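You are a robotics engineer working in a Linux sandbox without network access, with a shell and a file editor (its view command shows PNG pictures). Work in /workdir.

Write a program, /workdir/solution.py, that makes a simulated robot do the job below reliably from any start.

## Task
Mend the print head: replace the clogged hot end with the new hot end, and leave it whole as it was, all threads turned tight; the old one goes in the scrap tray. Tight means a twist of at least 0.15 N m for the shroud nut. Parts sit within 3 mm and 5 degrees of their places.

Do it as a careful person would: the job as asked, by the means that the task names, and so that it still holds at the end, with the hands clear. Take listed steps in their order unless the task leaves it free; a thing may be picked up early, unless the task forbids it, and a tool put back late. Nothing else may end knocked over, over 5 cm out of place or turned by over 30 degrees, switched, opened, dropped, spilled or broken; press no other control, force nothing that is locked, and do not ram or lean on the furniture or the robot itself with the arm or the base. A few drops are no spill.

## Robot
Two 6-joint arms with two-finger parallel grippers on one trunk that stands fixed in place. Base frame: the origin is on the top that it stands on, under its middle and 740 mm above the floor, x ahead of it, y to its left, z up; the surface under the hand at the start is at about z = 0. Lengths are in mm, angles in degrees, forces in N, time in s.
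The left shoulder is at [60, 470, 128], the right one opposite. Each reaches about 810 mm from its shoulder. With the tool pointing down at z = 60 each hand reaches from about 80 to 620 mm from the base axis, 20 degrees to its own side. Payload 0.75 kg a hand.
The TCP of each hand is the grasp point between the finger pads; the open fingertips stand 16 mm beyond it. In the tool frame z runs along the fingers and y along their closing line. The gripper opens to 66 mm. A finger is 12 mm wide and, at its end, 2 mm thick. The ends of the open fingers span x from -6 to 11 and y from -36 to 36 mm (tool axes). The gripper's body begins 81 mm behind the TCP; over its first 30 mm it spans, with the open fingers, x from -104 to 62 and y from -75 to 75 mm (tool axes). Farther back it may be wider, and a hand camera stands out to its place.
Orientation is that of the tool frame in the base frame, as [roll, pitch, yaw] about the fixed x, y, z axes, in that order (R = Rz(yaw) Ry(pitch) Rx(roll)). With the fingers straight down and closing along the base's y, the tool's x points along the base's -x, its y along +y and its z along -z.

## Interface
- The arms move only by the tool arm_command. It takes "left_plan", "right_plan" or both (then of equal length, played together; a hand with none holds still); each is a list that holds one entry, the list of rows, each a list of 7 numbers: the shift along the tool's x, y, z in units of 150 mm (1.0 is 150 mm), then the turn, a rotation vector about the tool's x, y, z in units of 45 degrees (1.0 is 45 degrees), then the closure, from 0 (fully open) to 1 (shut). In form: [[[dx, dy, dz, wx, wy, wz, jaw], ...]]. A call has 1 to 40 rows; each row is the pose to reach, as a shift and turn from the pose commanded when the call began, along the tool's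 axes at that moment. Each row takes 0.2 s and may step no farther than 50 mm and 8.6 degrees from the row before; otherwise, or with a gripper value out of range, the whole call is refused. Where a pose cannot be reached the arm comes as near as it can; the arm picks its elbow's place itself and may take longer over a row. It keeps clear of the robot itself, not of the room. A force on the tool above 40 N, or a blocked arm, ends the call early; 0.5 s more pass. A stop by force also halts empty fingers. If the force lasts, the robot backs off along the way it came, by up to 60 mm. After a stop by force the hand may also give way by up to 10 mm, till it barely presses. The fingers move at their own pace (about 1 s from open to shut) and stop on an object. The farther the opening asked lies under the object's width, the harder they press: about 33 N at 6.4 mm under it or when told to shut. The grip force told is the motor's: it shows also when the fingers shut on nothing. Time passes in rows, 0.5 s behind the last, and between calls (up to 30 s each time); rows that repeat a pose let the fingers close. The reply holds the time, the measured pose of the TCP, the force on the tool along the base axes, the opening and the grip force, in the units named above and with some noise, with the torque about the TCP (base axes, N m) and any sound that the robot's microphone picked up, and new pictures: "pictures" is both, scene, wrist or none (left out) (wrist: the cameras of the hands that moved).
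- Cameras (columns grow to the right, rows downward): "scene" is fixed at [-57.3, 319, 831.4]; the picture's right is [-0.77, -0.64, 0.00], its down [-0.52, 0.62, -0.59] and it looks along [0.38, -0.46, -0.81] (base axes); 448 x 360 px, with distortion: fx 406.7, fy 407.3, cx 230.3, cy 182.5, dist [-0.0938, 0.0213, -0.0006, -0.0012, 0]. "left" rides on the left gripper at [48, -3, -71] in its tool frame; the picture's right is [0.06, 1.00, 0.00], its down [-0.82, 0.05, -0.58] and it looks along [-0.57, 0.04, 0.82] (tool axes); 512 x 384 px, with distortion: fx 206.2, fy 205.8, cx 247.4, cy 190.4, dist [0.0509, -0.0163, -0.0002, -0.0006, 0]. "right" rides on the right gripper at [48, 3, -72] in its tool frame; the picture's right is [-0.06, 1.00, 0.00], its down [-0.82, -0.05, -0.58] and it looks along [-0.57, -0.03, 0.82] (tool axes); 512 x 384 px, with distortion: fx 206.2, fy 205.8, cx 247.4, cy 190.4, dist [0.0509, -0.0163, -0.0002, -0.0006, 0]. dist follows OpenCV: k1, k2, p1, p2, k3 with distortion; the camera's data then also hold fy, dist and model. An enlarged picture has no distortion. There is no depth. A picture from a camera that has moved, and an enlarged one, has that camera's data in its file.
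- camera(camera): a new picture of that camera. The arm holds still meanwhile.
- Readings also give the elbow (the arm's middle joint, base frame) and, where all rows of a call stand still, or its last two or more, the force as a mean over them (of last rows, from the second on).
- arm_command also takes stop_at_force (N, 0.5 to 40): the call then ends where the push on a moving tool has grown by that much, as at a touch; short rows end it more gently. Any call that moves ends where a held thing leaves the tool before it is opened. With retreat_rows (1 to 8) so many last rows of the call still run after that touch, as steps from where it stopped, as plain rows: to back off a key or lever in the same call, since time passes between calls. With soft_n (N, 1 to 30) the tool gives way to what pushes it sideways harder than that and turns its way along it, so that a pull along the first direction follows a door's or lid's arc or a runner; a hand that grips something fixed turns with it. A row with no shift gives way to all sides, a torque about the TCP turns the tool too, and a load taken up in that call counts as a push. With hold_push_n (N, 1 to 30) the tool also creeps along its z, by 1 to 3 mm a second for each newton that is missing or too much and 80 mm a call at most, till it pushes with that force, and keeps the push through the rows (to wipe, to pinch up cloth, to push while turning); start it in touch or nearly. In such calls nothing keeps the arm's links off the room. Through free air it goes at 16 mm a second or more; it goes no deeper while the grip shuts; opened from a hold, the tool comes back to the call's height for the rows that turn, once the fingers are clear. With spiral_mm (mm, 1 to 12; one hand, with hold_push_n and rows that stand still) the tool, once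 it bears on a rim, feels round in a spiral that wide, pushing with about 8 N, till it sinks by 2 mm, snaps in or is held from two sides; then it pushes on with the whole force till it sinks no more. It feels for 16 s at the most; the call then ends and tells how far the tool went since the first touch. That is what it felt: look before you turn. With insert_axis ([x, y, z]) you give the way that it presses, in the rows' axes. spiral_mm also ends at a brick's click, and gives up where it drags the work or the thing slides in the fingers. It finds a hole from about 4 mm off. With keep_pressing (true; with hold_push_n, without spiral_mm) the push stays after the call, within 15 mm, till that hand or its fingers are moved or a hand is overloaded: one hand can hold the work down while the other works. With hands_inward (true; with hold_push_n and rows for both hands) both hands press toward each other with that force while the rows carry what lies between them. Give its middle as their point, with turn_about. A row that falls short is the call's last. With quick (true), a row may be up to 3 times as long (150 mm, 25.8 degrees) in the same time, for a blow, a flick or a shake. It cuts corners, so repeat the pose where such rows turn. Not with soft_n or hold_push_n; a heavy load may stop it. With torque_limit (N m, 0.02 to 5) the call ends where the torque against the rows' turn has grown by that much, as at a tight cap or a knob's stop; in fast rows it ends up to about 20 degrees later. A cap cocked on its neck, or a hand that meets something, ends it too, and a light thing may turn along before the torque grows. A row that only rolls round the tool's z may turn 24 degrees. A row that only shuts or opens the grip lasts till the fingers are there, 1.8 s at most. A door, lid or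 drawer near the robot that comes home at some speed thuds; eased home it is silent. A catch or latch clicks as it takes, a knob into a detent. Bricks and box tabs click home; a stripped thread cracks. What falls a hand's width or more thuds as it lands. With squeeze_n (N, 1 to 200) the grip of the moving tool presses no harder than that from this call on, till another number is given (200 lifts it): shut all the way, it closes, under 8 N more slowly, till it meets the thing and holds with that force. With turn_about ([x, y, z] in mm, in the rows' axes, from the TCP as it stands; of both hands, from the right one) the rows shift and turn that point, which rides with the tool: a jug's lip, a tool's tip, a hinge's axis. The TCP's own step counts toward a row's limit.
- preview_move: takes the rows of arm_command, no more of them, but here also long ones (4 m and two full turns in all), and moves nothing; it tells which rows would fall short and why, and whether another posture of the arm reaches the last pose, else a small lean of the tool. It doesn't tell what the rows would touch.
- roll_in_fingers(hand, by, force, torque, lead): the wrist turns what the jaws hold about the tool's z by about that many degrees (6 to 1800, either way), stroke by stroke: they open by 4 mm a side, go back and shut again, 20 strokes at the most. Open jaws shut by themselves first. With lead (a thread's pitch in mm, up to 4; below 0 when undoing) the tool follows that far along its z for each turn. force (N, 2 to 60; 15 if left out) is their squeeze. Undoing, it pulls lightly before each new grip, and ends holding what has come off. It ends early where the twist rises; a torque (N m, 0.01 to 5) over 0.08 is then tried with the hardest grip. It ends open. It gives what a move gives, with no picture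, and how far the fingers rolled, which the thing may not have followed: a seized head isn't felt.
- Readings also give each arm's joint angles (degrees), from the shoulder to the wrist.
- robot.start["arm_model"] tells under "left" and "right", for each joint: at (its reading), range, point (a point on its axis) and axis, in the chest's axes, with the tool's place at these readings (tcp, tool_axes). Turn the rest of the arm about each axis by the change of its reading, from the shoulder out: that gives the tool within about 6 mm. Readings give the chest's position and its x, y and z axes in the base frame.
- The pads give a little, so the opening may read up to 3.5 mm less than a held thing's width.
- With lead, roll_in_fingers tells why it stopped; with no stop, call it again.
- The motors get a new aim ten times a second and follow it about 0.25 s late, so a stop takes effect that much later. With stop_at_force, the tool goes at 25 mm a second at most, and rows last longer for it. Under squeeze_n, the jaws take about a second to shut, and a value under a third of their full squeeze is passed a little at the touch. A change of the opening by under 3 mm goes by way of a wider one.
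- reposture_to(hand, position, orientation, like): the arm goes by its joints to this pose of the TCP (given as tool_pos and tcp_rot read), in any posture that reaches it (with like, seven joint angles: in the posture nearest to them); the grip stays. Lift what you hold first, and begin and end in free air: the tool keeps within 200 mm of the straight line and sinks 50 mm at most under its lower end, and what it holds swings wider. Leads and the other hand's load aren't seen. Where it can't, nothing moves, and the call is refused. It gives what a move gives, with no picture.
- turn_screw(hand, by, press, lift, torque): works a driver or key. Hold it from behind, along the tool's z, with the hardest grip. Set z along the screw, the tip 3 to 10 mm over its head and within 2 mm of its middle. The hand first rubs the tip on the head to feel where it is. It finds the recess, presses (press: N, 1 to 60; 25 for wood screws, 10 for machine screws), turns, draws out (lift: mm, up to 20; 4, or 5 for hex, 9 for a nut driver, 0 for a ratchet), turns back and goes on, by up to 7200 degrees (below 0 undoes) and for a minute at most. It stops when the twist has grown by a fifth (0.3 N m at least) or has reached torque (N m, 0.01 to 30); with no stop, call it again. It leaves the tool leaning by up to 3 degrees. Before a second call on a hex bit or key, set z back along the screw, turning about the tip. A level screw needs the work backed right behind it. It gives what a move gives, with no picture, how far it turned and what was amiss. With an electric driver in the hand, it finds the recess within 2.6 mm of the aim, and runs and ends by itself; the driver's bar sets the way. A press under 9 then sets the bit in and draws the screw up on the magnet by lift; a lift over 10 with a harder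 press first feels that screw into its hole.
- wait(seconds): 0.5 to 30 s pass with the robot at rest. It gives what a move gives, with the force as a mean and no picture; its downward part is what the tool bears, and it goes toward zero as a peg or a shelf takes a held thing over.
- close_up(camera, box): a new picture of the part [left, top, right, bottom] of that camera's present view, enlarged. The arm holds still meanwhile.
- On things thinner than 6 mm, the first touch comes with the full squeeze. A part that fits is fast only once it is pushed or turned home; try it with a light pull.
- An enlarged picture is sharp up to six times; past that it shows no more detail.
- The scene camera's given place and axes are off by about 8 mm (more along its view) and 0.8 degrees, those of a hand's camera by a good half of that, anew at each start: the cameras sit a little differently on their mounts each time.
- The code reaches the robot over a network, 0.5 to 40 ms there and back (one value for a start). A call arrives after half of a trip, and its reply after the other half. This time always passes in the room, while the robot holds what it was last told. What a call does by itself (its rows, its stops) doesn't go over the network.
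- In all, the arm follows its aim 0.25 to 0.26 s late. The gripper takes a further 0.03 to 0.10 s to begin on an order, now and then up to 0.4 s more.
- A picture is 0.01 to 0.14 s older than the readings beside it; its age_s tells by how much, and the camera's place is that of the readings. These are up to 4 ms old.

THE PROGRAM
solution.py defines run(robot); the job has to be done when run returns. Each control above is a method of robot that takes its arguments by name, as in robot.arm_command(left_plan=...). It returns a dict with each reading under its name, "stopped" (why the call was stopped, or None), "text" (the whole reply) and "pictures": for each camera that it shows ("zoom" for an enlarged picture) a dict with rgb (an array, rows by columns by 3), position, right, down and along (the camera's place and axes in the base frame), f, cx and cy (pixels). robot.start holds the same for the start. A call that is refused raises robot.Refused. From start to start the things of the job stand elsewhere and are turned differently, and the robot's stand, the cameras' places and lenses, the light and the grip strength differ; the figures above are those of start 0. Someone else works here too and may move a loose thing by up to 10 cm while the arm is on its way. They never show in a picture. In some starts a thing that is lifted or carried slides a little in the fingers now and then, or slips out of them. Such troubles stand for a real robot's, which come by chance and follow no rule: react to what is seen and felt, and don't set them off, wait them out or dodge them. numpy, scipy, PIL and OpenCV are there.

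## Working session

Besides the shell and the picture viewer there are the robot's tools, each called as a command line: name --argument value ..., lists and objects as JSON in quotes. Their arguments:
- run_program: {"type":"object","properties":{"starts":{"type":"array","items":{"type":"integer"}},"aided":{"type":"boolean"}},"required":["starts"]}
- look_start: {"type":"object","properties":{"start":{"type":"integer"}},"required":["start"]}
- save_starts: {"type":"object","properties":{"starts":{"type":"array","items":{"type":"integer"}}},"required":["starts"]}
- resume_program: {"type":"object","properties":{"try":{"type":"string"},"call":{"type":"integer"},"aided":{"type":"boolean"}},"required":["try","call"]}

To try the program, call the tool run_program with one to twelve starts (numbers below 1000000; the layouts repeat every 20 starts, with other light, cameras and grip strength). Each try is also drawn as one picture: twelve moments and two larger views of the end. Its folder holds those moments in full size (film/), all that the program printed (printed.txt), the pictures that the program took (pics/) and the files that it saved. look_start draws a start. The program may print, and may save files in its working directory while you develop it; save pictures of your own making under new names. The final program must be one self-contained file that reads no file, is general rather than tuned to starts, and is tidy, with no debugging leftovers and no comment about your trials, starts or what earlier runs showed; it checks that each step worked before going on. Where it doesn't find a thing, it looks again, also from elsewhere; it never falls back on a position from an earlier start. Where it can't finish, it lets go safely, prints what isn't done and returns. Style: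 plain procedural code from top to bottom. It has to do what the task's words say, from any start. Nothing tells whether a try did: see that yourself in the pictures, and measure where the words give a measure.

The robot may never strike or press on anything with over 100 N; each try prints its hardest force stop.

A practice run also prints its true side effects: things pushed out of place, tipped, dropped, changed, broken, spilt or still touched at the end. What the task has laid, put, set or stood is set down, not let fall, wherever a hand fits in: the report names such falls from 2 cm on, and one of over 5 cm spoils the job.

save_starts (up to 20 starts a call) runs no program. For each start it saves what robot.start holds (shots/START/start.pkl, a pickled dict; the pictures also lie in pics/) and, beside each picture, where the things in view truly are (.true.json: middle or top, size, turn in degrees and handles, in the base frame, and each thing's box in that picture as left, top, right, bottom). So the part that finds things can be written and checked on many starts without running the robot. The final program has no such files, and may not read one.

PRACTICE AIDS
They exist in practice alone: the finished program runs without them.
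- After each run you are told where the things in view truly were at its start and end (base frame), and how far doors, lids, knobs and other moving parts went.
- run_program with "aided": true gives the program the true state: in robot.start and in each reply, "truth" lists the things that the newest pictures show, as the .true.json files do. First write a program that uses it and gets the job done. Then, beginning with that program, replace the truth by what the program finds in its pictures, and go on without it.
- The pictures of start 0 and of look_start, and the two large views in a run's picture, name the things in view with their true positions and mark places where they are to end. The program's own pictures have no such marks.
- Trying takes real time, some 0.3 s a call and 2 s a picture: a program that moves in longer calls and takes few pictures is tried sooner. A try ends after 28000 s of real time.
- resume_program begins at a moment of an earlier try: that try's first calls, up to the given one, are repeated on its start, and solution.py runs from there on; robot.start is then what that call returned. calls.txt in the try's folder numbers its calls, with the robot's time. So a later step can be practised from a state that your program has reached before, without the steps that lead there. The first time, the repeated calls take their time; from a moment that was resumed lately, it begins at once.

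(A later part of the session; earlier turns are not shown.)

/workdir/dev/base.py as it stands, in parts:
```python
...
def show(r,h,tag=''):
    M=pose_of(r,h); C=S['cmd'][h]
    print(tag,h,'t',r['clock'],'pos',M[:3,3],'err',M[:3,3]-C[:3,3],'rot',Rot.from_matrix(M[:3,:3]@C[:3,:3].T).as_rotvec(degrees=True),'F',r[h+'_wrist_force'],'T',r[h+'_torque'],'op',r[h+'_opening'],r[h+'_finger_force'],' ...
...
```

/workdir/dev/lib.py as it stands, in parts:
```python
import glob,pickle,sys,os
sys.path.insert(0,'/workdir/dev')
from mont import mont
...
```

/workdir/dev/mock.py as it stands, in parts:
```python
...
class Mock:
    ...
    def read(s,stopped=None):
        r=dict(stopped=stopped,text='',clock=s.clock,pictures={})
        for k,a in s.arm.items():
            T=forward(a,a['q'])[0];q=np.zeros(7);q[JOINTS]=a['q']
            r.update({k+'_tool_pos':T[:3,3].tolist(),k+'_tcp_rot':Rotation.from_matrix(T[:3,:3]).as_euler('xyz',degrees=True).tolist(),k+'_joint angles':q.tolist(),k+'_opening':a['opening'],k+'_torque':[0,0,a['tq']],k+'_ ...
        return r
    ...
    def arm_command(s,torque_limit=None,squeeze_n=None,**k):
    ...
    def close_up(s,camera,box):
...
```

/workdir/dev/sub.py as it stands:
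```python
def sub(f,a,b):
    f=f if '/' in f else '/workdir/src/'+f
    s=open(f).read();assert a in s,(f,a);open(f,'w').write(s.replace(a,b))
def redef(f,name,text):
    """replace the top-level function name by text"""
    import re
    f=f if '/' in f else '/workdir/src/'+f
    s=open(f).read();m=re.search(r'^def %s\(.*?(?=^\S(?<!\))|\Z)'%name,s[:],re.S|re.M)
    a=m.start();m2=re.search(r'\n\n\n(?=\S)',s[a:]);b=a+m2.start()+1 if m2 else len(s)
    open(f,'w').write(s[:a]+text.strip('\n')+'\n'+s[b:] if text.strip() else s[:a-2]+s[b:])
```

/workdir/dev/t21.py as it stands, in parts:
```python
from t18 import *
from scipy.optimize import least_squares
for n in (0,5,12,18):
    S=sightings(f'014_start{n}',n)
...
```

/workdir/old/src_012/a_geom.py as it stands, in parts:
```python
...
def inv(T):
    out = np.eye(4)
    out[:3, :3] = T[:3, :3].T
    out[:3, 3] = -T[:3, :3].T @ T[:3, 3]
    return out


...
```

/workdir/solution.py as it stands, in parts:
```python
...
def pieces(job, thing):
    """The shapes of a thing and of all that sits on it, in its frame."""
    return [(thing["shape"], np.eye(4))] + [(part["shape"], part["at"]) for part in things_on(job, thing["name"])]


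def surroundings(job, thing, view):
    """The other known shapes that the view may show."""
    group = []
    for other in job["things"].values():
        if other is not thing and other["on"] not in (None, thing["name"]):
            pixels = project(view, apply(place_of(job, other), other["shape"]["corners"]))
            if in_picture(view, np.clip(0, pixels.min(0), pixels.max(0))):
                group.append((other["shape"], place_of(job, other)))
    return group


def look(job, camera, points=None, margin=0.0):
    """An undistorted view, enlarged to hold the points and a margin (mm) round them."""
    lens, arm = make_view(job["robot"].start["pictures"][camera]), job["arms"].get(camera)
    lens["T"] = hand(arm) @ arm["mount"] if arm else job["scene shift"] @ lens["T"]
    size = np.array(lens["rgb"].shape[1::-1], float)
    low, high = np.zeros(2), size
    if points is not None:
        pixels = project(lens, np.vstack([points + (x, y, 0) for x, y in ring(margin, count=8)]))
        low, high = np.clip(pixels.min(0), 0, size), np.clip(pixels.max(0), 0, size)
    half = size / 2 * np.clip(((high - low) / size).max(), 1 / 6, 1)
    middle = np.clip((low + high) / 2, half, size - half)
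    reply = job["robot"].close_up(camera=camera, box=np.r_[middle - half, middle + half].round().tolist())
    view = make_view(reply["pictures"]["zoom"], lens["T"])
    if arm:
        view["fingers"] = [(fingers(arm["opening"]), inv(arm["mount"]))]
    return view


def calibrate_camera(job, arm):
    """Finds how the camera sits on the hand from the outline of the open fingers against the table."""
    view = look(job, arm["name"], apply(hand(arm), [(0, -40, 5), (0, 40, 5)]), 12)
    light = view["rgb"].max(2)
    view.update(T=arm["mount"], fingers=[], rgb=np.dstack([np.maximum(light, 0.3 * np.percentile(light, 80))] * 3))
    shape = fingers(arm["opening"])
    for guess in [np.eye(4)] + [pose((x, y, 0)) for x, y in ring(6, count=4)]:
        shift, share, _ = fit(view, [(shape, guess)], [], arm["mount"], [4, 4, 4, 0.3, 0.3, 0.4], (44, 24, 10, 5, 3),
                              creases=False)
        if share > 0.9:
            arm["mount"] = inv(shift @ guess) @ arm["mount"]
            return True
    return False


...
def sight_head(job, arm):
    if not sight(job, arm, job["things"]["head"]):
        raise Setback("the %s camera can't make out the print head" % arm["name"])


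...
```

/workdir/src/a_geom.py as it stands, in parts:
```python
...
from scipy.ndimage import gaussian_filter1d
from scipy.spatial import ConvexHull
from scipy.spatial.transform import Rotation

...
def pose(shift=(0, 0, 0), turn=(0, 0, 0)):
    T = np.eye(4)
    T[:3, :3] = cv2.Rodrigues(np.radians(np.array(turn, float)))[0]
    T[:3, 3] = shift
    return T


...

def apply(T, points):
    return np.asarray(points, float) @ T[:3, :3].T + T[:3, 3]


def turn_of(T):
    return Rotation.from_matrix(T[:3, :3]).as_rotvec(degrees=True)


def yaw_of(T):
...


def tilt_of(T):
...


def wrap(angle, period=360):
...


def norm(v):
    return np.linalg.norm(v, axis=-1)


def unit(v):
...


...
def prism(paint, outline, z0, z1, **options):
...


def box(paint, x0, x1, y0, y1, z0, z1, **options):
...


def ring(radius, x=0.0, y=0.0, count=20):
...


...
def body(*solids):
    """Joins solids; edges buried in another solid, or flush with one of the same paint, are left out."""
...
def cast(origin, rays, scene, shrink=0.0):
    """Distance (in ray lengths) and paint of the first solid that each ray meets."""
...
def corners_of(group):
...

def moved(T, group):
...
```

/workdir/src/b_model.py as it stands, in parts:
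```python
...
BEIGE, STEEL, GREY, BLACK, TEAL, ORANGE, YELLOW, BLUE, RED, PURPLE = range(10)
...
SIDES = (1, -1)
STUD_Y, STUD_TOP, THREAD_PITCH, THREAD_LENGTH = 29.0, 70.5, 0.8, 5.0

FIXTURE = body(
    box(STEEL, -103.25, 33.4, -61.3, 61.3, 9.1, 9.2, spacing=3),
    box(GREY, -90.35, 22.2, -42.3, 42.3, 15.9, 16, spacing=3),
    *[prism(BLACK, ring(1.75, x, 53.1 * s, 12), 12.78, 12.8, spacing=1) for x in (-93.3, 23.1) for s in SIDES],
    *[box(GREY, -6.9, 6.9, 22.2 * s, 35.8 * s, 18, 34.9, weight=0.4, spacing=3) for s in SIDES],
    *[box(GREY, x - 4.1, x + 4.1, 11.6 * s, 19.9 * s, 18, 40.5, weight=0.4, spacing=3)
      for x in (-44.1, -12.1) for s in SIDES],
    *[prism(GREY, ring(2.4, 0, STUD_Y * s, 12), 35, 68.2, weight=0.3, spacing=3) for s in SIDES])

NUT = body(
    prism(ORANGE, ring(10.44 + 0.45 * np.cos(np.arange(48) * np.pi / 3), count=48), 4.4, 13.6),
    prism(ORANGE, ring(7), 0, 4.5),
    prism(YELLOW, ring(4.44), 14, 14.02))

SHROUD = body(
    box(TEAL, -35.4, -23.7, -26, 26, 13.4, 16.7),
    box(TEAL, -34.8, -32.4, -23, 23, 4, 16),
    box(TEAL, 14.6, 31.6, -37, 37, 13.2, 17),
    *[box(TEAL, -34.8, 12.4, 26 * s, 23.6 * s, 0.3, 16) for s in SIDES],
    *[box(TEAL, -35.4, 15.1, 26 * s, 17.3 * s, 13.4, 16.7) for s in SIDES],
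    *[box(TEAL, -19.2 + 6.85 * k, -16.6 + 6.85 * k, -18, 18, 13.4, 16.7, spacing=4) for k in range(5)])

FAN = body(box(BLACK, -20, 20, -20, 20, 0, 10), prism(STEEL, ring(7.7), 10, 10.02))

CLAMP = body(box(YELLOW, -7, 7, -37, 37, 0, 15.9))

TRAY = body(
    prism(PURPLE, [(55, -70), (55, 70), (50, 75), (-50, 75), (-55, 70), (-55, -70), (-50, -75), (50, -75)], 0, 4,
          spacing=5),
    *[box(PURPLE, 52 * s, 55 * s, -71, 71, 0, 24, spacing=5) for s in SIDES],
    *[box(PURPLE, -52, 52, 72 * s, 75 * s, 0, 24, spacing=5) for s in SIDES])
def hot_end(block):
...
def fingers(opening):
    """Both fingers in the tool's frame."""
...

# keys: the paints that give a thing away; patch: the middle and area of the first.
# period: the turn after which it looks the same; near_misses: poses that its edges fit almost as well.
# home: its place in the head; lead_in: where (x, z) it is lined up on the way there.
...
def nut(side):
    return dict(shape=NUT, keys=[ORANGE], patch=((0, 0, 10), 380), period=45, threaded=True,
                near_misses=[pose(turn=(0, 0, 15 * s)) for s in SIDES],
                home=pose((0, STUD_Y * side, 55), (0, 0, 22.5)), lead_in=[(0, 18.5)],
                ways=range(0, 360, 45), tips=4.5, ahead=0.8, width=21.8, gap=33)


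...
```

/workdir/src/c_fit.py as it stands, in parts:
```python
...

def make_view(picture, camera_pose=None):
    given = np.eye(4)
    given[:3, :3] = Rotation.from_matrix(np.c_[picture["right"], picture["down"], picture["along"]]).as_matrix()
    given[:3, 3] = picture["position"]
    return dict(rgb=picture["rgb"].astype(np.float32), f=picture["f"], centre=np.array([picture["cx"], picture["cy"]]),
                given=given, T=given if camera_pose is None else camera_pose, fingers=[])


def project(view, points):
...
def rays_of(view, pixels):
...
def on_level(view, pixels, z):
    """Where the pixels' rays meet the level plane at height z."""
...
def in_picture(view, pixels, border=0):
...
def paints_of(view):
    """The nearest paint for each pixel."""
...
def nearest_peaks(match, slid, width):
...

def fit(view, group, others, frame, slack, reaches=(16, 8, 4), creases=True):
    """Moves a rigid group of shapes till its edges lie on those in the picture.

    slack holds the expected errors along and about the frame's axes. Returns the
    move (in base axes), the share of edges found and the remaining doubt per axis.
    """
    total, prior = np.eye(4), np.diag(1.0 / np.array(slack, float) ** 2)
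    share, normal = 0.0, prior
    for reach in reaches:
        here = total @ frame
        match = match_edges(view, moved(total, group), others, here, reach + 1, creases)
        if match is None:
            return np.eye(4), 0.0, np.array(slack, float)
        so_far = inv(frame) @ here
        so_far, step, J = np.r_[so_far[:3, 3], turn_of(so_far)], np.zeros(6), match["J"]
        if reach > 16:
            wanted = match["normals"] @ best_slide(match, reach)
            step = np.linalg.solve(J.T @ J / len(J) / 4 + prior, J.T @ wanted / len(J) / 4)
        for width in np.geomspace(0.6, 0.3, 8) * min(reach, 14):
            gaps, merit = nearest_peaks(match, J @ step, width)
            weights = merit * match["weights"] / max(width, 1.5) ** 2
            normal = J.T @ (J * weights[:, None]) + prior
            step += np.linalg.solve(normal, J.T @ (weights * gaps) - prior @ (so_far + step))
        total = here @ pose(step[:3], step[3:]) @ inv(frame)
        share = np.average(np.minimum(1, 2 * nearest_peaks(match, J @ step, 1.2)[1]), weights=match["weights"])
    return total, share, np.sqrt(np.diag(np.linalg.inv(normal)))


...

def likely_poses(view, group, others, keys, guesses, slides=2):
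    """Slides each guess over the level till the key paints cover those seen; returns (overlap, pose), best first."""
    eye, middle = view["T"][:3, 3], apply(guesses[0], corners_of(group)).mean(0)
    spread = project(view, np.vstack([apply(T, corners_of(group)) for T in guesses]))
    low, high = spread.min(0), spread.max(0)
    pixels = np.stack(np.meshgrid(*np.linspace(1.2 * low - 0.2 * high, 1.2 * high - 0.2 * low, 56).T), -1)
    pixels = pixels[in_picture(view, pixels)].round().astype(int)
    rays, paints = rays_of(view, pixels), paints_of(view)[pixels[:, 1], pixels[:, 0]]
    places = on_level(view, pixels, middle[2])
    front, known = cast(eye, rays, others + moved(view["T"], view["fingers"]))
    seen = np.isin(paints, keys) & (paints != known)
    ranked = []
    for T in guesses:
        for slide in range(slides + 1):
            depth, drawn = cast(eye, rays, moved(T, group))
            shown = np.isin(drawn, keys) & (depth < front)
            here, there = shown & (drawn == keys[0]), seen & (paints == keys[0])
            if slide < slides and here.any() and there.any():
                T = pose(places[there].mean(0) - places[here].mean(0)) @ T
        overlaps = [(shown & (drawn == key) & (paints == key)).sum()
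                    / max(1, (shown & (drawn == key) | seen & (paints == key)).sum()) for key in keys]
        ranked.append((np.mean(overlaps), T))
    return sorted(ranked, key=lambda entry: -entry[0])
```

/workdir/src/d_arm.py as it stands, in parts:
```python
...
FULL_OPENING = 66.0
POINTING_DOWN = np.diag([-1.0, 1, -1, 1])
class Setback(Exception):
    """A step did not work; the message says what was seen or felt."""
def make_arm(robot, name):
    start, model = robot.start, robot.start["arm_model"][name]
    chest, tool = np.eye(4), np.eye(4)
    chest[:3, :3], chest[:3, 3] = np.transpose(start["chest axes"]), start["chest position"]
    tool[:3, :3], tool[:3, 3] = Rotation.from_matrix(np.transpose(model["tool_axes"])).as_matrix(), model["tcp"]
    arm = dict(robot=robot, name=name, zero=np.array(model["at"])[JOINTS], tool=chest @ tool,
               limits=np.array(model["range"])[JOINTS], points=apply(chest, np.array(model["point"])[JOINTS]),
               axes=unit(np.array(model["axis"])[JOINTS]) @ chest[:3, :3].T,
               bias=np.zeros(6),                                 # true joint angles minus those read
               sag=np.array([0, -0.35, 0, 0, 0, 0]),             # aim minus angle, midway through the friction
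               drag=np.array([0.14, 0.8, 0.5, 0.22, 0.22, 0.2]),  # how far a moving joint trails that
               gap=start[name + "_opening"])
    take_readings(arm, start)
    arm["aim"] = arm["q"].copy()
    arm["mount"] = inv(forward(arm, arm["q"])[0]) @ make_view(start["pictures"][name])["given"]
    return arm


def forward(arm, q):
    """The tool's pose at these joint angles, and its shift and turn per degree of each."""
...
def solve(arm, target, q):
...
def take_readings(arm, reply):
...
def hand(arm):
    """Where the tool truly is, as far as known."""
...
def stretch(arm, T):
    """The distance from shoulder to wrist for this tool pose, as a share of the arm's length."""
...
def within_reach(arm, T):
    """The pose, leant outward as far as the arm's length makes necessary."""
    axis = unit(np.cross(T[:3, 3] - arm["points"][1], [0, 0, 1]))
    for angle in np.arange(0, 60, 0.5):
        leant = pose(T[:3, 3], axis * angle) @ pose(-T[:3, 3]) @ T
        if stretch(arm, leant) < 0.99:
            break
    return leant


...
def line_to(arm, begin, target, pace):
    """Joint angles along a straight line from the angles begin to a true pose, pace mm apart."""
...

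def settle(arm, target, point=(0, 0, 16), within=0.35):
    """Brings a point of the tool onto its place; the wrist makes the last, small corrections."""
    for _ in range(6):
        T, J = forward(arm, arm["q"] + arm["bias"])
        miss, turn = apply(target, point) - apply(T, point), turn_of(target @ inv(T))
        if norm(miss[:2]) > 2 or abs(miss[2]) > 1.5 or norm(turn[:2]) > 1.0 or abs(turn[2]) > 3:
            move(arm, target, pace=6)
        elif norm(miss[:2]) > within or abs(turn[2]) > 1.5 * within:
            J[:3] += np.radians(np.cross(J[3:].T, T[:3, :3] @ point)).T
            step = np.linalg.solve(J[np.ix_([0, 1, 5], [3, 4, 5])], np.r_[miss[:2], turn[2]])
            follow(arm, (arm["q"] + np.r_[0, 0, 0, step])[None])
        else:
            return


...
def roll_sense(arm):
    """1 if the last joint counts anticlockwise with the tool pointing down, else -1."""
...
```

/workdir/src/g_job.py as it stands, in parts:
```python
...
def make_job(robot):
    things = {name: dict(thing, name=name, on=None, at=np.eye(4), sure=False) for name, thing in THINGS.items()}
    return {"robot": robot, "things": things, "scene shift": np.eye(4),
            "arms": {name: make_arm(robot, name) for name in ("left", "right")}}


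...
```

```bash
cd /workdir && cp -r src old/src_014 && cat > /tmp/e2.py <<'EOF'
import sys;sys.path.insert(0,'dev')
from sub import *
s=open('src/b_model.py').read()
a=s.index('FIXTURE = body(');b=s.index('TRAY = body(')
s=s[:a]+'''FIXTURE = body(
    box(STEEL, -103.5, 33.6, -61.5, 61.5, 9.05, 9.15, spacing=3),
    box(GREY, -90.5, 22.2, -42.2, 42.2, 15.9, 16, spacing=3),
    *[prism(BLACK, ring(1.75, x, 53.1 * s, 12), 13.04, 13.06, spacing=1) for x in (-93.25, 23.1) for s in SIDES],
    *[box(GREY, -6.9, 6.9, 22.2 * s, 35.8 * s, 18, 34.9, weight=0.4, spacing=3) for s in SIDES],
    *[box(GREY, x - 4.1, x + 4.1, 11.6 * s, 19.9 * s, 18, 40.5, weight=0.4, spacing=3)
      for x in (-44.1, -12.1) for s in SIDES],
    *[prism(GREY, ring(2.55, 0, STUD_Y * s, 12), 35, 68.5, weight=0.3, spacing=3) for s in SIDES])

NUT = body(
    prism(ORANGE, ring(10.49 + 0.47 * np.cos(np.arange(48) * np.pi / 3), count=48), 4.2, 13.67),
    prism(ORANGE, ring(8.4), 0, 4.3),
    prism(YELLOW, ring(4.42), 14, 14.02))

SHROUD = body(
    box(TEAL, -35.15, -23, -26, 26, 14, 17.15),
    box(TEAL, -34.6, -32.4, -23, 23, 4, 16),
    box(TEAL, 15, 32, -37, 37, 13.1, 16.8),
    *[box(TEAL, -34.6, 12.7, 26 * s, 23.6 * s, 0, 16) for s in SIDES],
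    *[box(TEAL, -35.15, 15.5, 26 * s, 17 * s, 14, 17.15) for s in SIDES],
    *[box(TEAL, -19 + 6.85 * k, -16 + 6.85 * k, -18, 18, 14, 17.15, spacing=4) for k in range(5)])

FAN = body(box(BLACK, -20, 20, -20, 20, 0, 10), prism(STEEL, ring(7.75), 10, 10.02))

CLAMP = body(
    box(YELLOW, -7, 7, -37, 37, 0, 15.9),
    *[prism(YELLOW, ring(3.2, 0, STUD_Y * s, 12), z, z + 0.02) for z in (-0.08, 15.96) for s in SIDES])

'''+s[b:]
a=s.index('# keys: the paints')
s=s[:a]+'''# keys: the paints that give a thing away; middle, area: of the patch that the first one shows.
# period: the turn after which it looks the same; flips: the turns about a level axis after which it does.
# near_misses: poses that its edges fit almost as well.
# home: its place in the head; lead_in: where (x, z) it is lined up on the way there.
# ways: the hand's turns that grip it; rolls: turns that show it other sides of about the same width.
# tips, ahead: where the fingertips and the TCP then are; width, gap: the opening on it and round it.
def nut(side):
    return dict(shape=NUT, keys=[ORANGE], middle=(0, 0, 9), area=380, period=45, threaded=True,
                near_misses=[pose(turn=(0, 0, 15 * s)) for s in SIDES],
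                home=pose((0, STUD_Y * side, 55)), lead_in=[(0, 18.5)],
                ways=range(0, 360, 45), tips=4, ahead=3, width=21.8, gap=33)


def end(block):
    rolls = [pose((0, 0, 11), (angle, 0, 0)) @ pose((0, 0, -11)) for angle in (90, 180, 270)]
    return dict(shape=hot_end(block), keys=[RED, block], middle=(0, 0, 11), area=1400, period=360, flips=rolls,
                near_misses=[pose((3.45 * s, 0, 0)) for s in SIDES],
                home=pose((-28, 0, 18)), lead_in=[(0, 27), (0, 10)],
                ways=(180, 0), rolls=rolls[:1], tips=8, ahead=2.5, width=22, gap=33)


THINGS = {
    "head": dict(shape=FIXTURE, keys=[TEAL, ORANGE], middle=(-23, 0, 52), area=3000, period=360,
                 near_misses=[pose((x, y, 0)) for x, y in ring(14, count=6)]),
    "tray": dict(shape=TRAY, keys=[PURPLE], middle=(0, 0, 12), area=18000, period=180),
    "left nut": nut(1),
    "right nut": nut(-1),
    "shroud": dict(shape=SHROUD, keys=[TEAL], middle=(0, 0, 9), area=3200, period=360,
                   near_misses=[pose((3 * s, 0, 0)) for s in SIDES],
                   home=pose((-23, 0, 38)), lead_in=[(0, 22.5)], ways=(180, 0), tips=4, ahead=3.5, width=52, gap=66),
    "fan": dict(shape=FAN, keys=[BLACK], middle=(0, 0, 5), area=1600, period=90,
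                home=pose((-28.1, 0, 40.9)), lead_in=[(-2.5, 14), (-0.4, 7)],
                ways=(180, 0), tips=3, ahead=3.5, width=40, gap=54),
    "clamp": dict(shape=CLAMP, keys=[YELLOW], middle=(0, 0, 8), area=1300, period=180,
                  flips=[pose((0, 0, 15.9), (0, 180, 0))], home=pose((0, 0, 35.2)), lead_in=[(0, 38.5)],
                  ways=(-90, 90), rolls=[pose((-8, 0, 8), (0, 90, 0))], tips=7.5, ahead=3.5, width=14, gap=26),
    "clogged hot end": end(BLACK),
    "new hot end": end(BLUE),
}
NUTS = ["right nut", "left nut"]
COVERS = ["shroud", "fan", "clamp"]
'''
s=s.replace('STUD_Y, STUD_TOP, THREAD_PITCH, THREAD_LENGTH = 29.0, 70.5, 0.8, 5.0','STUD_Y, THREAD_PITCH, THREAD_LENGTH = 29.0, 0.8, 5.0')
open('src/b_model.py','w').write(s)

sub('a_geom.py','from scipy.spatial import ConvexHull\n','from scipy.optimize import least_squares\n')
sub('a_geom.py','''def apply(T''','''def turned(T, pivot, turn):
    return pose(pivot, turn) @ pose(np.negative(pivot)) @ T


def apply(T''')
redef('c_fit.py','patches','''
def patches(view, others, key, level, size):
    """The middles of a paint's patches that no known shape explains, taken to lie at this level; best size first."""
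    mask = cv2.morphologyEx((paints_of(view) == key).astype(np.uint8), cv2.MORPH_CLOSE, np.ones((3, 3)))
    for shape, T in others + moved(view["T"], view["fingers"]):
        for solid in shape["solids"]:
            if solid["paint"] == key:
                fill_hull(mask, project(view, apply(T, solid["corners"])), 0, 4)
    _, _, stats, middles = cv2.connectedComponentsWithStats(mask)
    found = []
    for count, middle in zip(stats[1:, cv2.CC_STAT_AREA], middles[1:]):
        place, across, down = on_level(view, middle + [(0, 0), (1, 0), (0, 1)], level)
        ratio = count * norm(np.cross(across - place, down - place)) / size
        if count >= 8 and 0.15 < ratio < 6:
            found.append((abs(np.log(ratio)), place))
    return [place for _, place in sorted(found, key=lambda entry: entry[0])]


def fill_hull(picture, pixels, value, margin):
    outline = cv2.convexHull(np.clip(pixels, -9999, 9999).round().astype(np.int32))
    cv2.fillConvexPoly(picture, outline, float(value))
    cv2.polylines(picture, [outline], True, float(value), max(1, 2 * margin))
''')
redef('c_fit.py','likely_poses','''
def likely_poses(view, group, others, keys, guesses, rest=None):
    """Ranks guesses by how well their key paints cover those seen; returns (overlap, pose), best first.

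    With rest, which moves a pose along the line of sight till it lies on something, they slide onto the paint first.
    """
    eye, spread = view["T"][:3, 3], project(view, np.vstack([apply(T, corners_of(group)) for T in guesses]))
    low, high = spread.min(0), spread.max(0)
    pixels = np.stack(np.meshgrid(*np.linspace(1.15 * low - 0.15 * high, 1.15 * high - 0.15 * low, 52).T), -1)
    pixels = pixels[in_picture(view, pixels)].round().astype(int)
    rays, paints = rays_of(view, pixels), paints_of(view)[pixels[:, 1], pixels[:, 0]]
    front, known = cast(eye, rays, others + moved(view["T"], view["fingers"]))
    there = (paints == keys[0]) & (paints != known)
    ranked = []
    for T in guesses:
        for slides_left in range(2 if rest else 0, -1, -1):
            depth, drawn = cast(eye, rays, moved(T, group))
            here, second = ((depth < front) & (drawn == key) for key in (keys[0], keys[-1]))
            if slides_left and here.any() and there.any():
                T = rest(pose((rays[there].mean(0) - rays[here].mean(0)) * depth[here].mean()) @ T)
        overlap = (here & (paints == keys[0])).sum() / max(1, (here | there).sum())
        ranked.append((overlap * min(1, ((paints[second] == keys[-1]).sum() + 2) / (0.4 * second.sum() + 2)), T))
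    return sorted(ranked, key=lambda entry: -entry[0])
''')
sub('c_fit.py','''    slack holds the expected errors along and about the frame's axes. Returns the
    move (in base axes), the share of edges found and the remaining doubt per axis.
''','''    slack holds the expected errors along and about the frame's axes.
    Returns the move (in base axes) and the share of edges found.
''')
sub('c_fit.py','''    share, normal = 0.0, prior
''','')
sub('c_fit.py','return np.eye(4), 0.0, np.array(slack, float)','return np.eye(4), 0.0')
sub('c_fit.py','''        share = np.average(np.minimum(1, 2 * nearest_peaks(match, J @ step, 1.2)[1]), weights=match["weights"])
    return total, share, np.sqrt(np.diag(np.linalg.inv(normal)))''','''    return total, np.average(np.minimum(1, 2 * nearest_peaks(match, J @ step, 1.2)[1]), weights=match["weights"])''')

sub('d_arm.py','leant = pose(T[:3, 3], axis * angle) @ pose(-T[:3, 3]) @ T','leant = turned(T, T[:3, 3], axis * angle)')
redef('d_arm.py','send','''
def command(arm, rows, aim, **options):
    """Plays rows that end at this joint aim; a stop leaves the aim where the arm is. Returns why it stopped."""
    reply = arm["robot"].arm_command(**{arm["name"] + "_plan": [np.array(rows).tolist()]}, **options)
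    take_readings(arm, reply)
    arm["aim"] = arm["q"].copy() if reply["stopped"] else aim
    return reply["stopped"]


def send(arm, aims):
    """Plays a list of joint aims, in as many rows and calls as that takes."""
    steps = []
    for before, aim in zip([arm["aim"]] + aims, aims):
        change = inv(forward(arm, before)[0]) @ forward(arm, aim)[0]
        size = max(norm(change[:3, 3]) / 49, norm(turn_of(change)) / 8.5)
        steps += list(np.linspace(before, aim, 2 if size < 1 else int(2 * size) + 2)[1:])
    while steps:
        begin, rows = inv(forward(arm, arm["aim"])[0]), []
        for aim in steps[:40]:
            change = begin @ forward(arm, aim)[0]
            if norm(turn_of(change)) > 170:
                break
            rows.append(np.r_[change[:3, 3] / 150, turn_of(change) / 45, 1 - arm["gap"] / FULL_OPENING])
        stopped = command(arm, rows, steps[len(rows) - 1])
        if stopped:
            raise Setback(stopped)
        steps = steps[len(rows):]
''')
redef('d_arm.py','follow','''
def follow(arm, path, free=True):
    """Runs through joint angles, aiming ahead by the friction, and relaxes at the end. Free moves teach the friction."""
    steps = np.diff(np.vstack([arm["q"], path]), axis=0)
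    ways = np.sign(steps) * (np.abs(steps).sum(0) > 0.04)
    aims = list(path + arm["sag"] + arm["drag"] * ways)
    send(arm, [arm["q"] + arm["sag"] + 0.8 * arm["drag"] * ways[0]] + aims + [aims[-1], path[-1] + arm["sag"]])
    if free:
        sure = (np.abs(steps[-3:].sum(0)) > 0.15) & (ways[-3:] == ways[-1]).all(0)
        short = np.clip(path[-1] - arm["q"], -0.6, 0.6) * sure
        arm["sag"] = arm["sag"] + 0.3 * short
        arm["drag"] = np.clip(arm["drag"] + 0.08 * short * ways[-1], 0.05, 1.6)
''')
redef('d_arm.py','move','''
def move(arm, *targets, pace=22.0, free=True):
    path = [arm["q"]]
    for target in targets:
        path += line_to(arm, path[-1], target, pace)
    follow(arm, np.array(path[1:]), free)


def wiggle(arm, target):
    """Moves slowly while the wrist swings the fingertips round a small circle."""
    path = np.array(line_to(arm, arm["q"], target, norm(target[:3, 3] - hand(arm)[:3, 3]) / 8.5))
    path[:-1, 3:5] += ring(0.28, count=len(path) - 1)
    follow(arm, path, free=False)
''')
sub('d_arm.py','within=0.35)','within=0.45)')
sub('d_arm.py','abs(miss[2]) > 1.5','abs(miss[2]) > 1.2')
redef('d_arm.py','set_gap','''
def set_gap(arm, gap):
    arm["gap"] = min(gap, FULL_OPENING)
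    send(arm, [arm["aim"]])
''')
redef('d_arm.py','roll','''
def roll(arm, angle, rate=24, **options):
    """Lets the fingers reach their opening, then turns the tool about its axis, anticlockwise as seen from above."""
    angles = np.linspace(0, angle, int(abs(angle) / rate) + 2)
    rows = [[0, 0, 0, 0, 0, -angle / 45, 1 - arm["gap"] / FULL_OPENING] for angle in angles]
    return command(arm, rows, arm["aim"] + [0, 0, 0, 0, 0, angle * roll_sense(arm)], **options)
''')
EOF
python /tmp/e2.py
cat > src/e_see.py <<'EOF'


# ---------------------------------------------------------------- knowing where things are
# A thing is "on" the table, the head, the tray or a hand, and "at" is its pose there.
# One that has fallen over or onto something is "astray"; while its place is unknown, it is on None.

TABLE_CORNER, TABLE_SIZE = np.array([-100, -480]), np.array([720, 960])
TIPPED = [pose(turn=(x, y, 0)) for tilt, count in ((20, 6), (42, 8), (66, 8), (90, 8), (135, 8), (180, 1))
          for x, y in ring(tilt, count=count)]


def place_of(job, thing):
    if thing["on"] in job["arms"]:
        return hand(job["arms"][thing["on"]]) @ thing["at"]
    if thing["on"] in job["things"]:
        return job["things"][thing["on"]]["at"] @ thing["at"]
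    return thing["at"]


def things_on(job, holder):
    return [thing for thing in job["things"].values() if thing["on"] == holder]


def pieces(job, thing):
    """The shapes of a thing and of all that sits on it, in its frame."""
    return [(thing["shape"], np.eye(4))] + [(part["shape"], part["at"]) for part in things_on(job, thing["name"])]


def others_than(job, thing):
    return [other for other in job["things"].values() if other is not thing and other["on"] not in (None, thing["name"])]


def surroundings(job, thing, view):
    """The other known shapes that the view may show."""
    group = []
    for other in others_than(job, thing):
        pixels = project(view, apply(place_of(job, other), other["shape"]["corners"]))
        if in_picture(view, np.clip(0, pixels.min(0), pixels.max(0))):
            group.append((other["shape"], place_of(job, other)))
    return group


def relief(job, thing, margin):
    """A map, one pixel to the mm, of how high the other things stand within a margin of each place on the table."""
    heights = np.zeros(TABLE_SIZE[::-1], np.float32)
    solids = [apply(place_of(job, other), solid["corners"]) for other in others_than(job, thing)
              if other["on"] not in job["arms"] for solid in other["shape"]["solids"]]
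    for corners in sorted(solids + job["felt"], key=lambda corners: corners[:, 2].max()):
        fill_hull(heights, corners[:, :2] - TABLE_CORNER, corners[:, 2].max(), margin)
    return heights


def height_over(heights, points):
    cells = np.clip(points[..., :2] - TABLE_CORNER, 0, TABLE_SIZE - 1).round().astype(int)
    return points[..., 2] - heights[cells[..., 1], cells[..., 0]]


def look(job, camera, points=None, margin=0.0):
    """An undistorted view, enlarged to hold the points and a margin (mm) round them."""
    lens, arm = make_view(job["robot"].start["pictures"][camera]), job["arms"].get(camera)
    lens["T"] = hand(arm) @ arm["mount"] if arm else job["scene shift"] @ lens["T"]
    size = np.array(lens["rgb"].shape[1::-1], float)
    low, high = np.zeros(2), size
    if points is not None:
        pixels = project(lens, np.vstack([points + (x, y, 0) for x, y in ring(margin, count=8)]))
        low, high = np.clip(pixels.min(0), 0, size), np.clip(pixels.max(0), 0, size)
    half = size / 2 * np.clip(((high - low) / size).max(), 1 / 6, 1)
    middle = np.clip((low + high) / 2, half, size - half)
    reply = job["robot"].close_up(camera=camera, box=np.r_[middle - half, middle + half].round().tolist())
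    view = make_view(reply["pictures"]["zoom"], lens["T"])
    if arm:
        view["fingers"] = [(fingers(arm["opening"]), inv(arm["mount"]))]
    return view


def calibrate_camera(job, arm):
    """Finds how the camera sits on the hand from the outline of the open fingers against the table."""
    view = look(job, arm["name"], apply(hand(arm), [(0, -40, 5), (0, 40, 5)]), 12)
    light = view["rgb"].max(2)
    view.update(T=arm["mount"], fingers=[], rgb=np.dstack([np.maximum(light, 0.3 * np.percentile(light, 80))] * 3))
    shape = fingers(arm["opening"])
    for guess in [np.eye(4)] + [pose((x, y, 0)) for x, y in ring(6, count=4)]:
        shift, share = fit(view, [(shape, guess)], [], arm["mount"], [4, 4, 4, 0.3, 0.3, 0.4], FAR, creases=False)
        if share > 0.9:
            arm["mount"] = inv(shift @ guess) @ arm["mount"]
            return True
    return False


def measure(job, view, thing, guess, slack):
    """The thing's pose near a guess and the share of its edges found; None unless edges and paints both agree."""
    group, others, middle = pieces(job, thing), surroundings(job, thing, view), pose(thing["middle"])
    best, best_share = guess, 0.0
    for miss, reaches in [(None, NEAR), (None, FAR)] + [(miss, None) for miss in thing["near_misses"]]:
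        close = best_share > 0.45
        start = guess if miss is None else (best if close else guess) @ miss
        shift, share = fit(view, moved(start, group), others, start @ middle, slack, reaches or (NEAR if close else FAR))
        if share > best_share:
            best, best_share = shift @ start, share
        if best_share > 0.78:
            break
    keys = None if thing["name"] == "head" and thing["on"] else thing["keys"]
    if best_share < 0.6 or keys and likely_poses(view, group, others, keys, [best])[0][0] < 0.55:
        return None, 0.0
    return best, best_share


def search(job, camera, thing):
    """Looks through all that a camera shows of the table for the thing, however it lies; returns its pose or None."""
    wide, group, heights = look(job, camera), pieces(job, thing), relief(job, thing, 0)
    points = np.vstack([thing["shape"]["samples"][::4, 0], (0, 0, 0)])

    def rest(T):
        placed = apply(T, points)
        ray = wide["T"][:3, 3] - placed.mean(0)
        shifts = np.outer(np.arange(72, -1, -3) - placed[:, 2].min(), ray / ray[2])
        sunk = (height_over(heights, placed + shifts[1:, None]) < -2).mean(1) > 0.03
        return pose(shifts[np.argmax(np.r_[sunk, True])]) @ T

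    def guesses(place, tips, period):
        yaws = yaw_of(thing["at"]) + wrap(np.arange(0, period, 15), period)
        return [rest(pose(place, (0, 0, yaw)) @ tip @ inv(pose(thing["middle"]))) for tip in tips for yaw in yaws]

    def measured(view, poses, count, slack):
        ranked = likely_poses(view, group, surroundings(job, thing, view), thing["keys"], poses, rest)
        unlike = []
        for overlap, T in ranked:
            if overlap > 0.3 and len(unlike) < count and not any(alike(thing, T, other) for other in unlike):
                unlike.append(T)
        return max([measure(job, view, thing, T, slack) for T in unlike] + [(None, 0.0)], key=lambda entry: entry[1])

    places = patches(wide, surroundings(job, thing, wide), thing["keys"][0], thing["middle"][2], thing["area"])
    for place in [place for place in places if not ((place[:2] - TABLE_CORNER) // TABLE_SIZE).any()][:3]:
        upright = guesses(place, [np.eye(4)], thing["period"])
        view = look(job, camera, np.vstack([corners_of(moved(T, group)) for T in upright]), 15)
        seen, share = measured(view, upright, 3, [8, 8, 8, 3, 3, 8])
        if thing["handled"] and share < 0.88:
            fallen, fallen_share = measured(view, upright + guesses(place, TIPPED, 360), 10, [12] * 6)
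            seen = fallen if fallen_share > share + 0.05 else seen
        if seen is not None:
            return min([seen] + [seen @ flip for flip in thing["flips"]], key=tilt_of)
    return None


def levelled(T, pivot, angle=None):
    """The pose, tipped about a point till it is upright, or by an angle toward that."""
    return turned(T, pivot, unit(np.cross(T[:3, 2], (0, 0, 1))) * (tilt_of(T) if angle is None else angle))


def seated(part, at):
    """Whether this pose on the head is the part's home; a nut may stand anywhere on its thread."""
    error = inv(part["home"]) @ at
    if part["threaded"]:
        return norm(error[:2, 3]) < 2.2 and error[2, 3] < THREAD_LENGTH + 2.5 and tilt_of(error) < 6
    return norm(error[:2, 3]) < 2.2 and error[2, 3] < 1.8 and tilt_of(error) < 3.2 and abs(yaw_of(error)) < 4


def note_place(job, thing, seen):
    """Files a thing that was seen at this pose as on the table, on the head or astray."""
    at = inv(job["things"]["head"]["at"]) @ seen
    if "home" in thing and seated(thing, at):
        thing.update(on="head", at=at)
    elif not thing["handled"] or tilt_of(seen) < 6 and abs(seen[2, 3]) < 7:
        thing.update(on="table", at=levelled(seen, apply(seen, thing["middle"])))
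    else:
        thing.update(on="astray", at=seen)


def sight_at(job, arm, thing, slack):
    """The pose in which a hand's camera sees a thing near where it should be, or None."""
    expected = place_of(job, thing)
    view = look(job, arm["name"], corners_of(moved(expected, pieces(job, thing))), 12)
    return measure(job, view, thing, expected, slack)[0]


def sight(job, arm, thing):
    """Measures where a thing lies with a hand's camera; what it can't find there becomes unknown."""
    slack = {"head": [1, 1, 2, 1, 1, 8], "table": [3, 3, 3, 1, 1, 4]}.get(thing["on"], [4] * 6)
    seen = sight_at(job, arm, thing, slack) if thing["on"] else None
    if seen is None:
        thing.update(at=place_of(job, thing), on=None)
        seen = search(job, arm["name"], thing)
    if seen is not None:
        note_place(job, thing, seen)
    return seen is not None


def sight_head(job, arm):
    """Tells from a look at the print head how the hand truly stands."""
    head = job["things"]["head"]
    seen = sight_at(job, arm, head, [3, 3, 3, 1, 1, 2])
    if seen is None:
        raise Setback("the %s camera can't make out the print head" % arm["name"])
    arm["bias"] = solve(arm, head["at"] @ inv(seen) @ hand(arm), arm["q"] + arm["bias"]) - arm["q"]


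def sight_in_hand(job, arm, part):
    """Measures how a part sits in the fingers, also after it has slid or swung between the pads."""
    expected, T = place_of(job, part), hand(arm)
    seen = sight_at(job, arm, part, [2, 2, 2, 2, 2, 4])
    if seen is None:
        view = look(job, arm["name"], apply(expected, part["shape"]["corners"]), 20)
        swung = [turned(expected, apply(T, (3, 0, 11)), T[:3, 1] * angle) for angle in range(-72, 73, 12)]
        seen = max([measure(job, view, part, guess, [6] * 6) for guess in swung], key=lambda entry: entry[1])[0]
    if seen is not None:
        part["at"] = inv(T) @ seen
    return seen is not None
EOF
cat > src/f_way.py <<'EOF'


# ---------------------------------------------------------------- finding room

EASY_STRETCH = 0.94
TRUNK_ROOM = 175.0
HAND_OUTLINE = [(x, y * s, z) for x, y in ((-104, 25), (-30, 75), (30, 75), (62, 22)) for s in SIDES for z in (-81, -111)]


def facing_down(x, y, z, yaw=0.0):
    return pose((x, y, z), (0, 0, yaw)) @ POINTING_DOWN


def drawn_back(T, distance):
    return T @ pose((0, 0, -distance))


def side_of(arm):
    return np.sign(arm["points"][0, 1])


def resting_pose(arm):
    return facing_down(210, 370 * side_of(arm), 200)


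def far_edge(job):
    """How far ahead the hands may turn freely; the leaflet stands behind the print head."""
    head = job["things"]["head"]
    return max(TRUNK_ROOM, head["at"][0, 3] + 10) if head["on"] else np.inf


def hand_points(opening):
    shape = fingers(opening)
    corners = shape["corners"].reshape(-1, 2, 4, 3)
    between = np.linspace(corners[:, 0], corners[:, 1], 5).reshape(-1, 3)
    return np.vstack([shape["samples"][::8, 0], between, HAND_OUTLINE])


def strain(arm, T):
    """The arm's stretch while it handles a thing at this pose."""
    return stretch(arm, facing_down(*(T[:3, 3] + (0, 0, 40))))


def nearest_arm(job, *poses):
    return min(job["arms"].values(), key=lambda arm: max(strain(arm, T) for T in poses))


def awkwardness(job, arm, T):
    """Grows where a tool pose nears the arm's limits, the trunk or the leaflet."""
    outline, q = apply(T, HAND_OUTLINE), solve(arm, within_reach(arm, T), arm["q"])
    limits = norm(forward(arm, q)[0][:3, 3] - T[:3, 3]) + max(0, abs(wrap(q[5])) - 162)
    return (20 * limits + 0.02 * abs(wrap(q[5]) - arm["q"][5]) + max(0, abs(q[3]) - 45) + 2 * max(0, 25 - q[4])
            + max(0, outline[:, 0].max() - far_edge(job) - 100) + 2 * max(0, 70 - norm(outline[:, :2]).min()))


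def grip_of(part, way):
    """The tool's pose in the part's frame."""
    return facing_down(0, 0, part["tips"] + 16, way) @ pose((-part["ahead"], 0, 0))


def grips_well(part):
    """Whether the fingers hold the part near enough to one of its proper grips to put it in."""
    grip = inv(part["at"])
    ways = [yaw_of(grip @ POINTING_DOWN)] if part["threaded"] else part["ways"]
    errors = [inv(grip_of(part, way)) @ grip for way in ways]
    return any(norm(turn_of(error)) < 12 and (np.abs(apply(error, (0, 0, 16)) - (0, 0, 15)) < (4, 3, 3.5)).all()
               for error in errors)


def righted(part, grip, points):
    """The part's most upright pose on the table that keeps the hand's points above it."""
    T = POINTING_DOWN @ inv(grip)
    for angle in np.linspace(min(tilt_of(T), 58), 0, 20):
        tipped = levelled(T, (0, 0, 0), angle)
        tipped = pose(-np.r_[tipped[:2, 3], apply(tipped, part["shape"]["corners"])[:, 2].min()]) @ tipped
        if (apply(tipped @ grip, points)[:, 2] > np.where(points[:, 2] > -20, -4, 2)).all():
            break
    return tipped


def best_grip(job, arm, part, later):
    """The handiest grip that leaves the fingers room; a part astray may be taken from any side."""
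    here, points, heights = place_of(job, part), hand_points(part["gap"]), relief(job, part, 2)
    grips = [grip_of(part, way) for way in part["ways"]]
    costs = [10.0 * (k > 0 and not part["threaded"]) for k in range(len(grips))]
    if part["on"] == "astray":
        middle = pose(part["middle"])
        others = [roll @ middle @ pose(turn=(0, 0, way)) @ pose(turn=(0, lean, 0)) @ facing_down(3, 0, 16 - depth)
                  for roll in [np.eye(4)] + part["rolls"] for way in part["ways"] for lean in range(0, 360, 10)
                  for depth in (4, 0)]
        grips += [grip for grip in others if tilt_of(here @ grip) > 125]
        costs += [30 + tilt_of(righted(part, grip, points)) + 0.2 * (180 - tilt_of(grip))
                  + 3 * apply(inv(grip), part["middle"])[2] for grip in grips[len(costs):]]
    if part["on"] != "head":
        sunk = [-height_over(heights, apply(here @ grip, points)).min() for grip in grips]
        costs += 25 * np.maximum(0, np.add(sunk, 1)) + [0.3 * (180 - tilt_of(here @ grip)) for grip in grips]
    return grips[min(np.argsort(costs)[:24],
                     key=lambda k: costs[k] + sum(awkwardness(job, arm, T @ grips[k]) for T in [here, *later]))]


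def free_spot(job, arm, part, takers):
    """A pose on the bare table for the held part, near the head and within the takers' reach."""
    grip, head, points = inv(part["at"]), job["things"]["head"]["at"], hand_points(part["gap"])
    lying = righted(part, grip, points)
    points = np.vstack([part["shape"]["samples"][::8, 0], apply(grip, points)])
    places = [pose((x, y, 0)) for x in np.arange(100, far_edge(job), 15) for y in np.arange(-300, 301, 15)]
    strains = np.array([max(strain(taker, T) for taker in takers) for T in places])
    costs = [norm(T[:3, 3] - apply(head, (-28, 0, 0))) + 4 * max(0, TRUNK_ROOM - norm(T[:2, 3])) for T in places]
    costs += 500 * np.maximum(strains, 0.7) + 3000 * (np.maximum(strains, 0.9) + (strains > EASY_STRETCH - 0.01))
    yaws = np.arange(-135, 181, 45)
    turns = [pose(turn=(0, 0, yaw_of(place_of(job, part) @ inv(lying)) + yaw)) @ lying for yaw in yaws]
    spots = np.array([T @ turn for T in places for turn in turns])
    costs = np.add.outer(costs, 0.25 * np.abs(yaws)).ravel()
    points = np.array([apply(T, points) for T in spots])
    points[..., 2] = np.maximum(points[..., 2] - 5, 0)
    for margin, cost in ((6, 3000), (13, 300), (21, 60), (30, 40)):
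        costs += cost * (height_over(relief(job, part, margin), points).min(1) < 0)
    return spots[min(np.argsort(costs)[:120], key=lambda k: costs[k] + awkwardness(job, arm, spots[k] @ grip))]


def go_over(job, arm, target):
    """Goes up, across and down to a tool pose, clear of all that stands on the table."""
    start = hand(arm)
    stops = [start.copy(), start.copy(), target.copy(), target.copy()]
    if abs(wrap(solve(arm, within_reach(arm, target), arm["q"])[5]) - arm["q"][5]) > 30:
        for T in stops[1:3]:
            T[0, 3] = np.clip(T[0, 3], TRUNK_ROOM, far_edge(job))
    lean = 180 - min(tilt_of(start), tilt_of(target))
    route = np.vstack([np.linspace(a[:3, 3], b[:3, 3], 30) for a, b in zip(stops, stops[1:])]) * (1, 1, 0)
    top = max(10, -height_over(relief(job, arm, int(70 + 2 * lean)), route).min())
    loads = [apply(part["at"], part["shape"]["corners"]) for part in things_on(job, arm["name"])]
    hanging = max(T[2, 3] - apply(T, np.vstack(loads + [(0, 0, 16)]))[:, 2].min() for T in stops)
    for T in stops:
        T[2, 3] = max(T[2, 3], top + hanging + 16 + lean / 3)
    move(arm, *stops, target, pace=22 if loads else 34)


def travel(job, arm, target):
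    """Sends the other hand out of the way first."""
    for other in job["arms"].values():
        if other is not arm and norm(hand(other)[:2, 3] - resting_pose(other)[:2, 3]) > 60:
            go_over(job, other, resting_pose(other))
    go_over(job, arm, target)


def find(job, thing):
    """Looks for a thing from near its last place, then with the scene camera, then from all round."""
    def look_from(arm, lookouts):
        for x, y, z, yaw in lookouts:
            arm["gap"] = arm["gap"] if things_on(job, arm["name"]) else FULL_OPENING
            travel(job, arm, facing_down(np.clip(x, TRUNK_ROOM, far_edge(job)), y, z, yaw * side_of(arm)))
            thing.update(at=place_of(job, thing), on=None)
            if sight(job, arm, thing):
                return True
        return False

    def look_closely():
        place = place_of(job, thing)
        arm, (x, y, z) = nearest_arm(job, place), place[:3, 3]
        yaws = (0, -90, -180)[::-1 if x < TRUNK_ROOM - 40 else 1]
        if thing["name"] == "tray":
            return look_from(arm, [(x, y + aside, 240, yaw) for yaw in yaws[::2] for aside in (110, -110)])
        return look_from(arm, [(x, y, 170, yaw) for yaw in yaws])

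    if thing["at"][:3, 3].any() and look_closely():
        return
    arm = nearest_arm(job, thing["at"])
    travel(job, arm, resting_pose(arm))
    seen = search(job, "scene", thing)
    if seen is not None:
        thing["at"] = thing["from afar"] = seen
        if look_closely():
            return
    for arm in job["arms"].values():
        lookouts = [(x, 130 * side_of(arm), 290, yaw) for x, yaw in ((200, 0), (250, 80), (250, -90), (300, -180))]
        if look_from(arm, lookouts) and look_closely():
            return
    raise Setback("the %s is nowhere to be seen" % thing["name"])
EOF
python - <<'EOF'
import sys;sys.path.insert(0,'/workdir/dev')
from sub import *
sub('c_fit.py','def make_view(','''NEAR, FAR = (16, 8, 5, 3), (44, 24, 10, 5, 3)  # how many pixels off an edge is looked for, round by round


def make_view(''')
sub('c_fit.py','slack, reaches=(16, 8, 4), creases','slack, reaches, creases')
EOF
```

```text
(no output)
```

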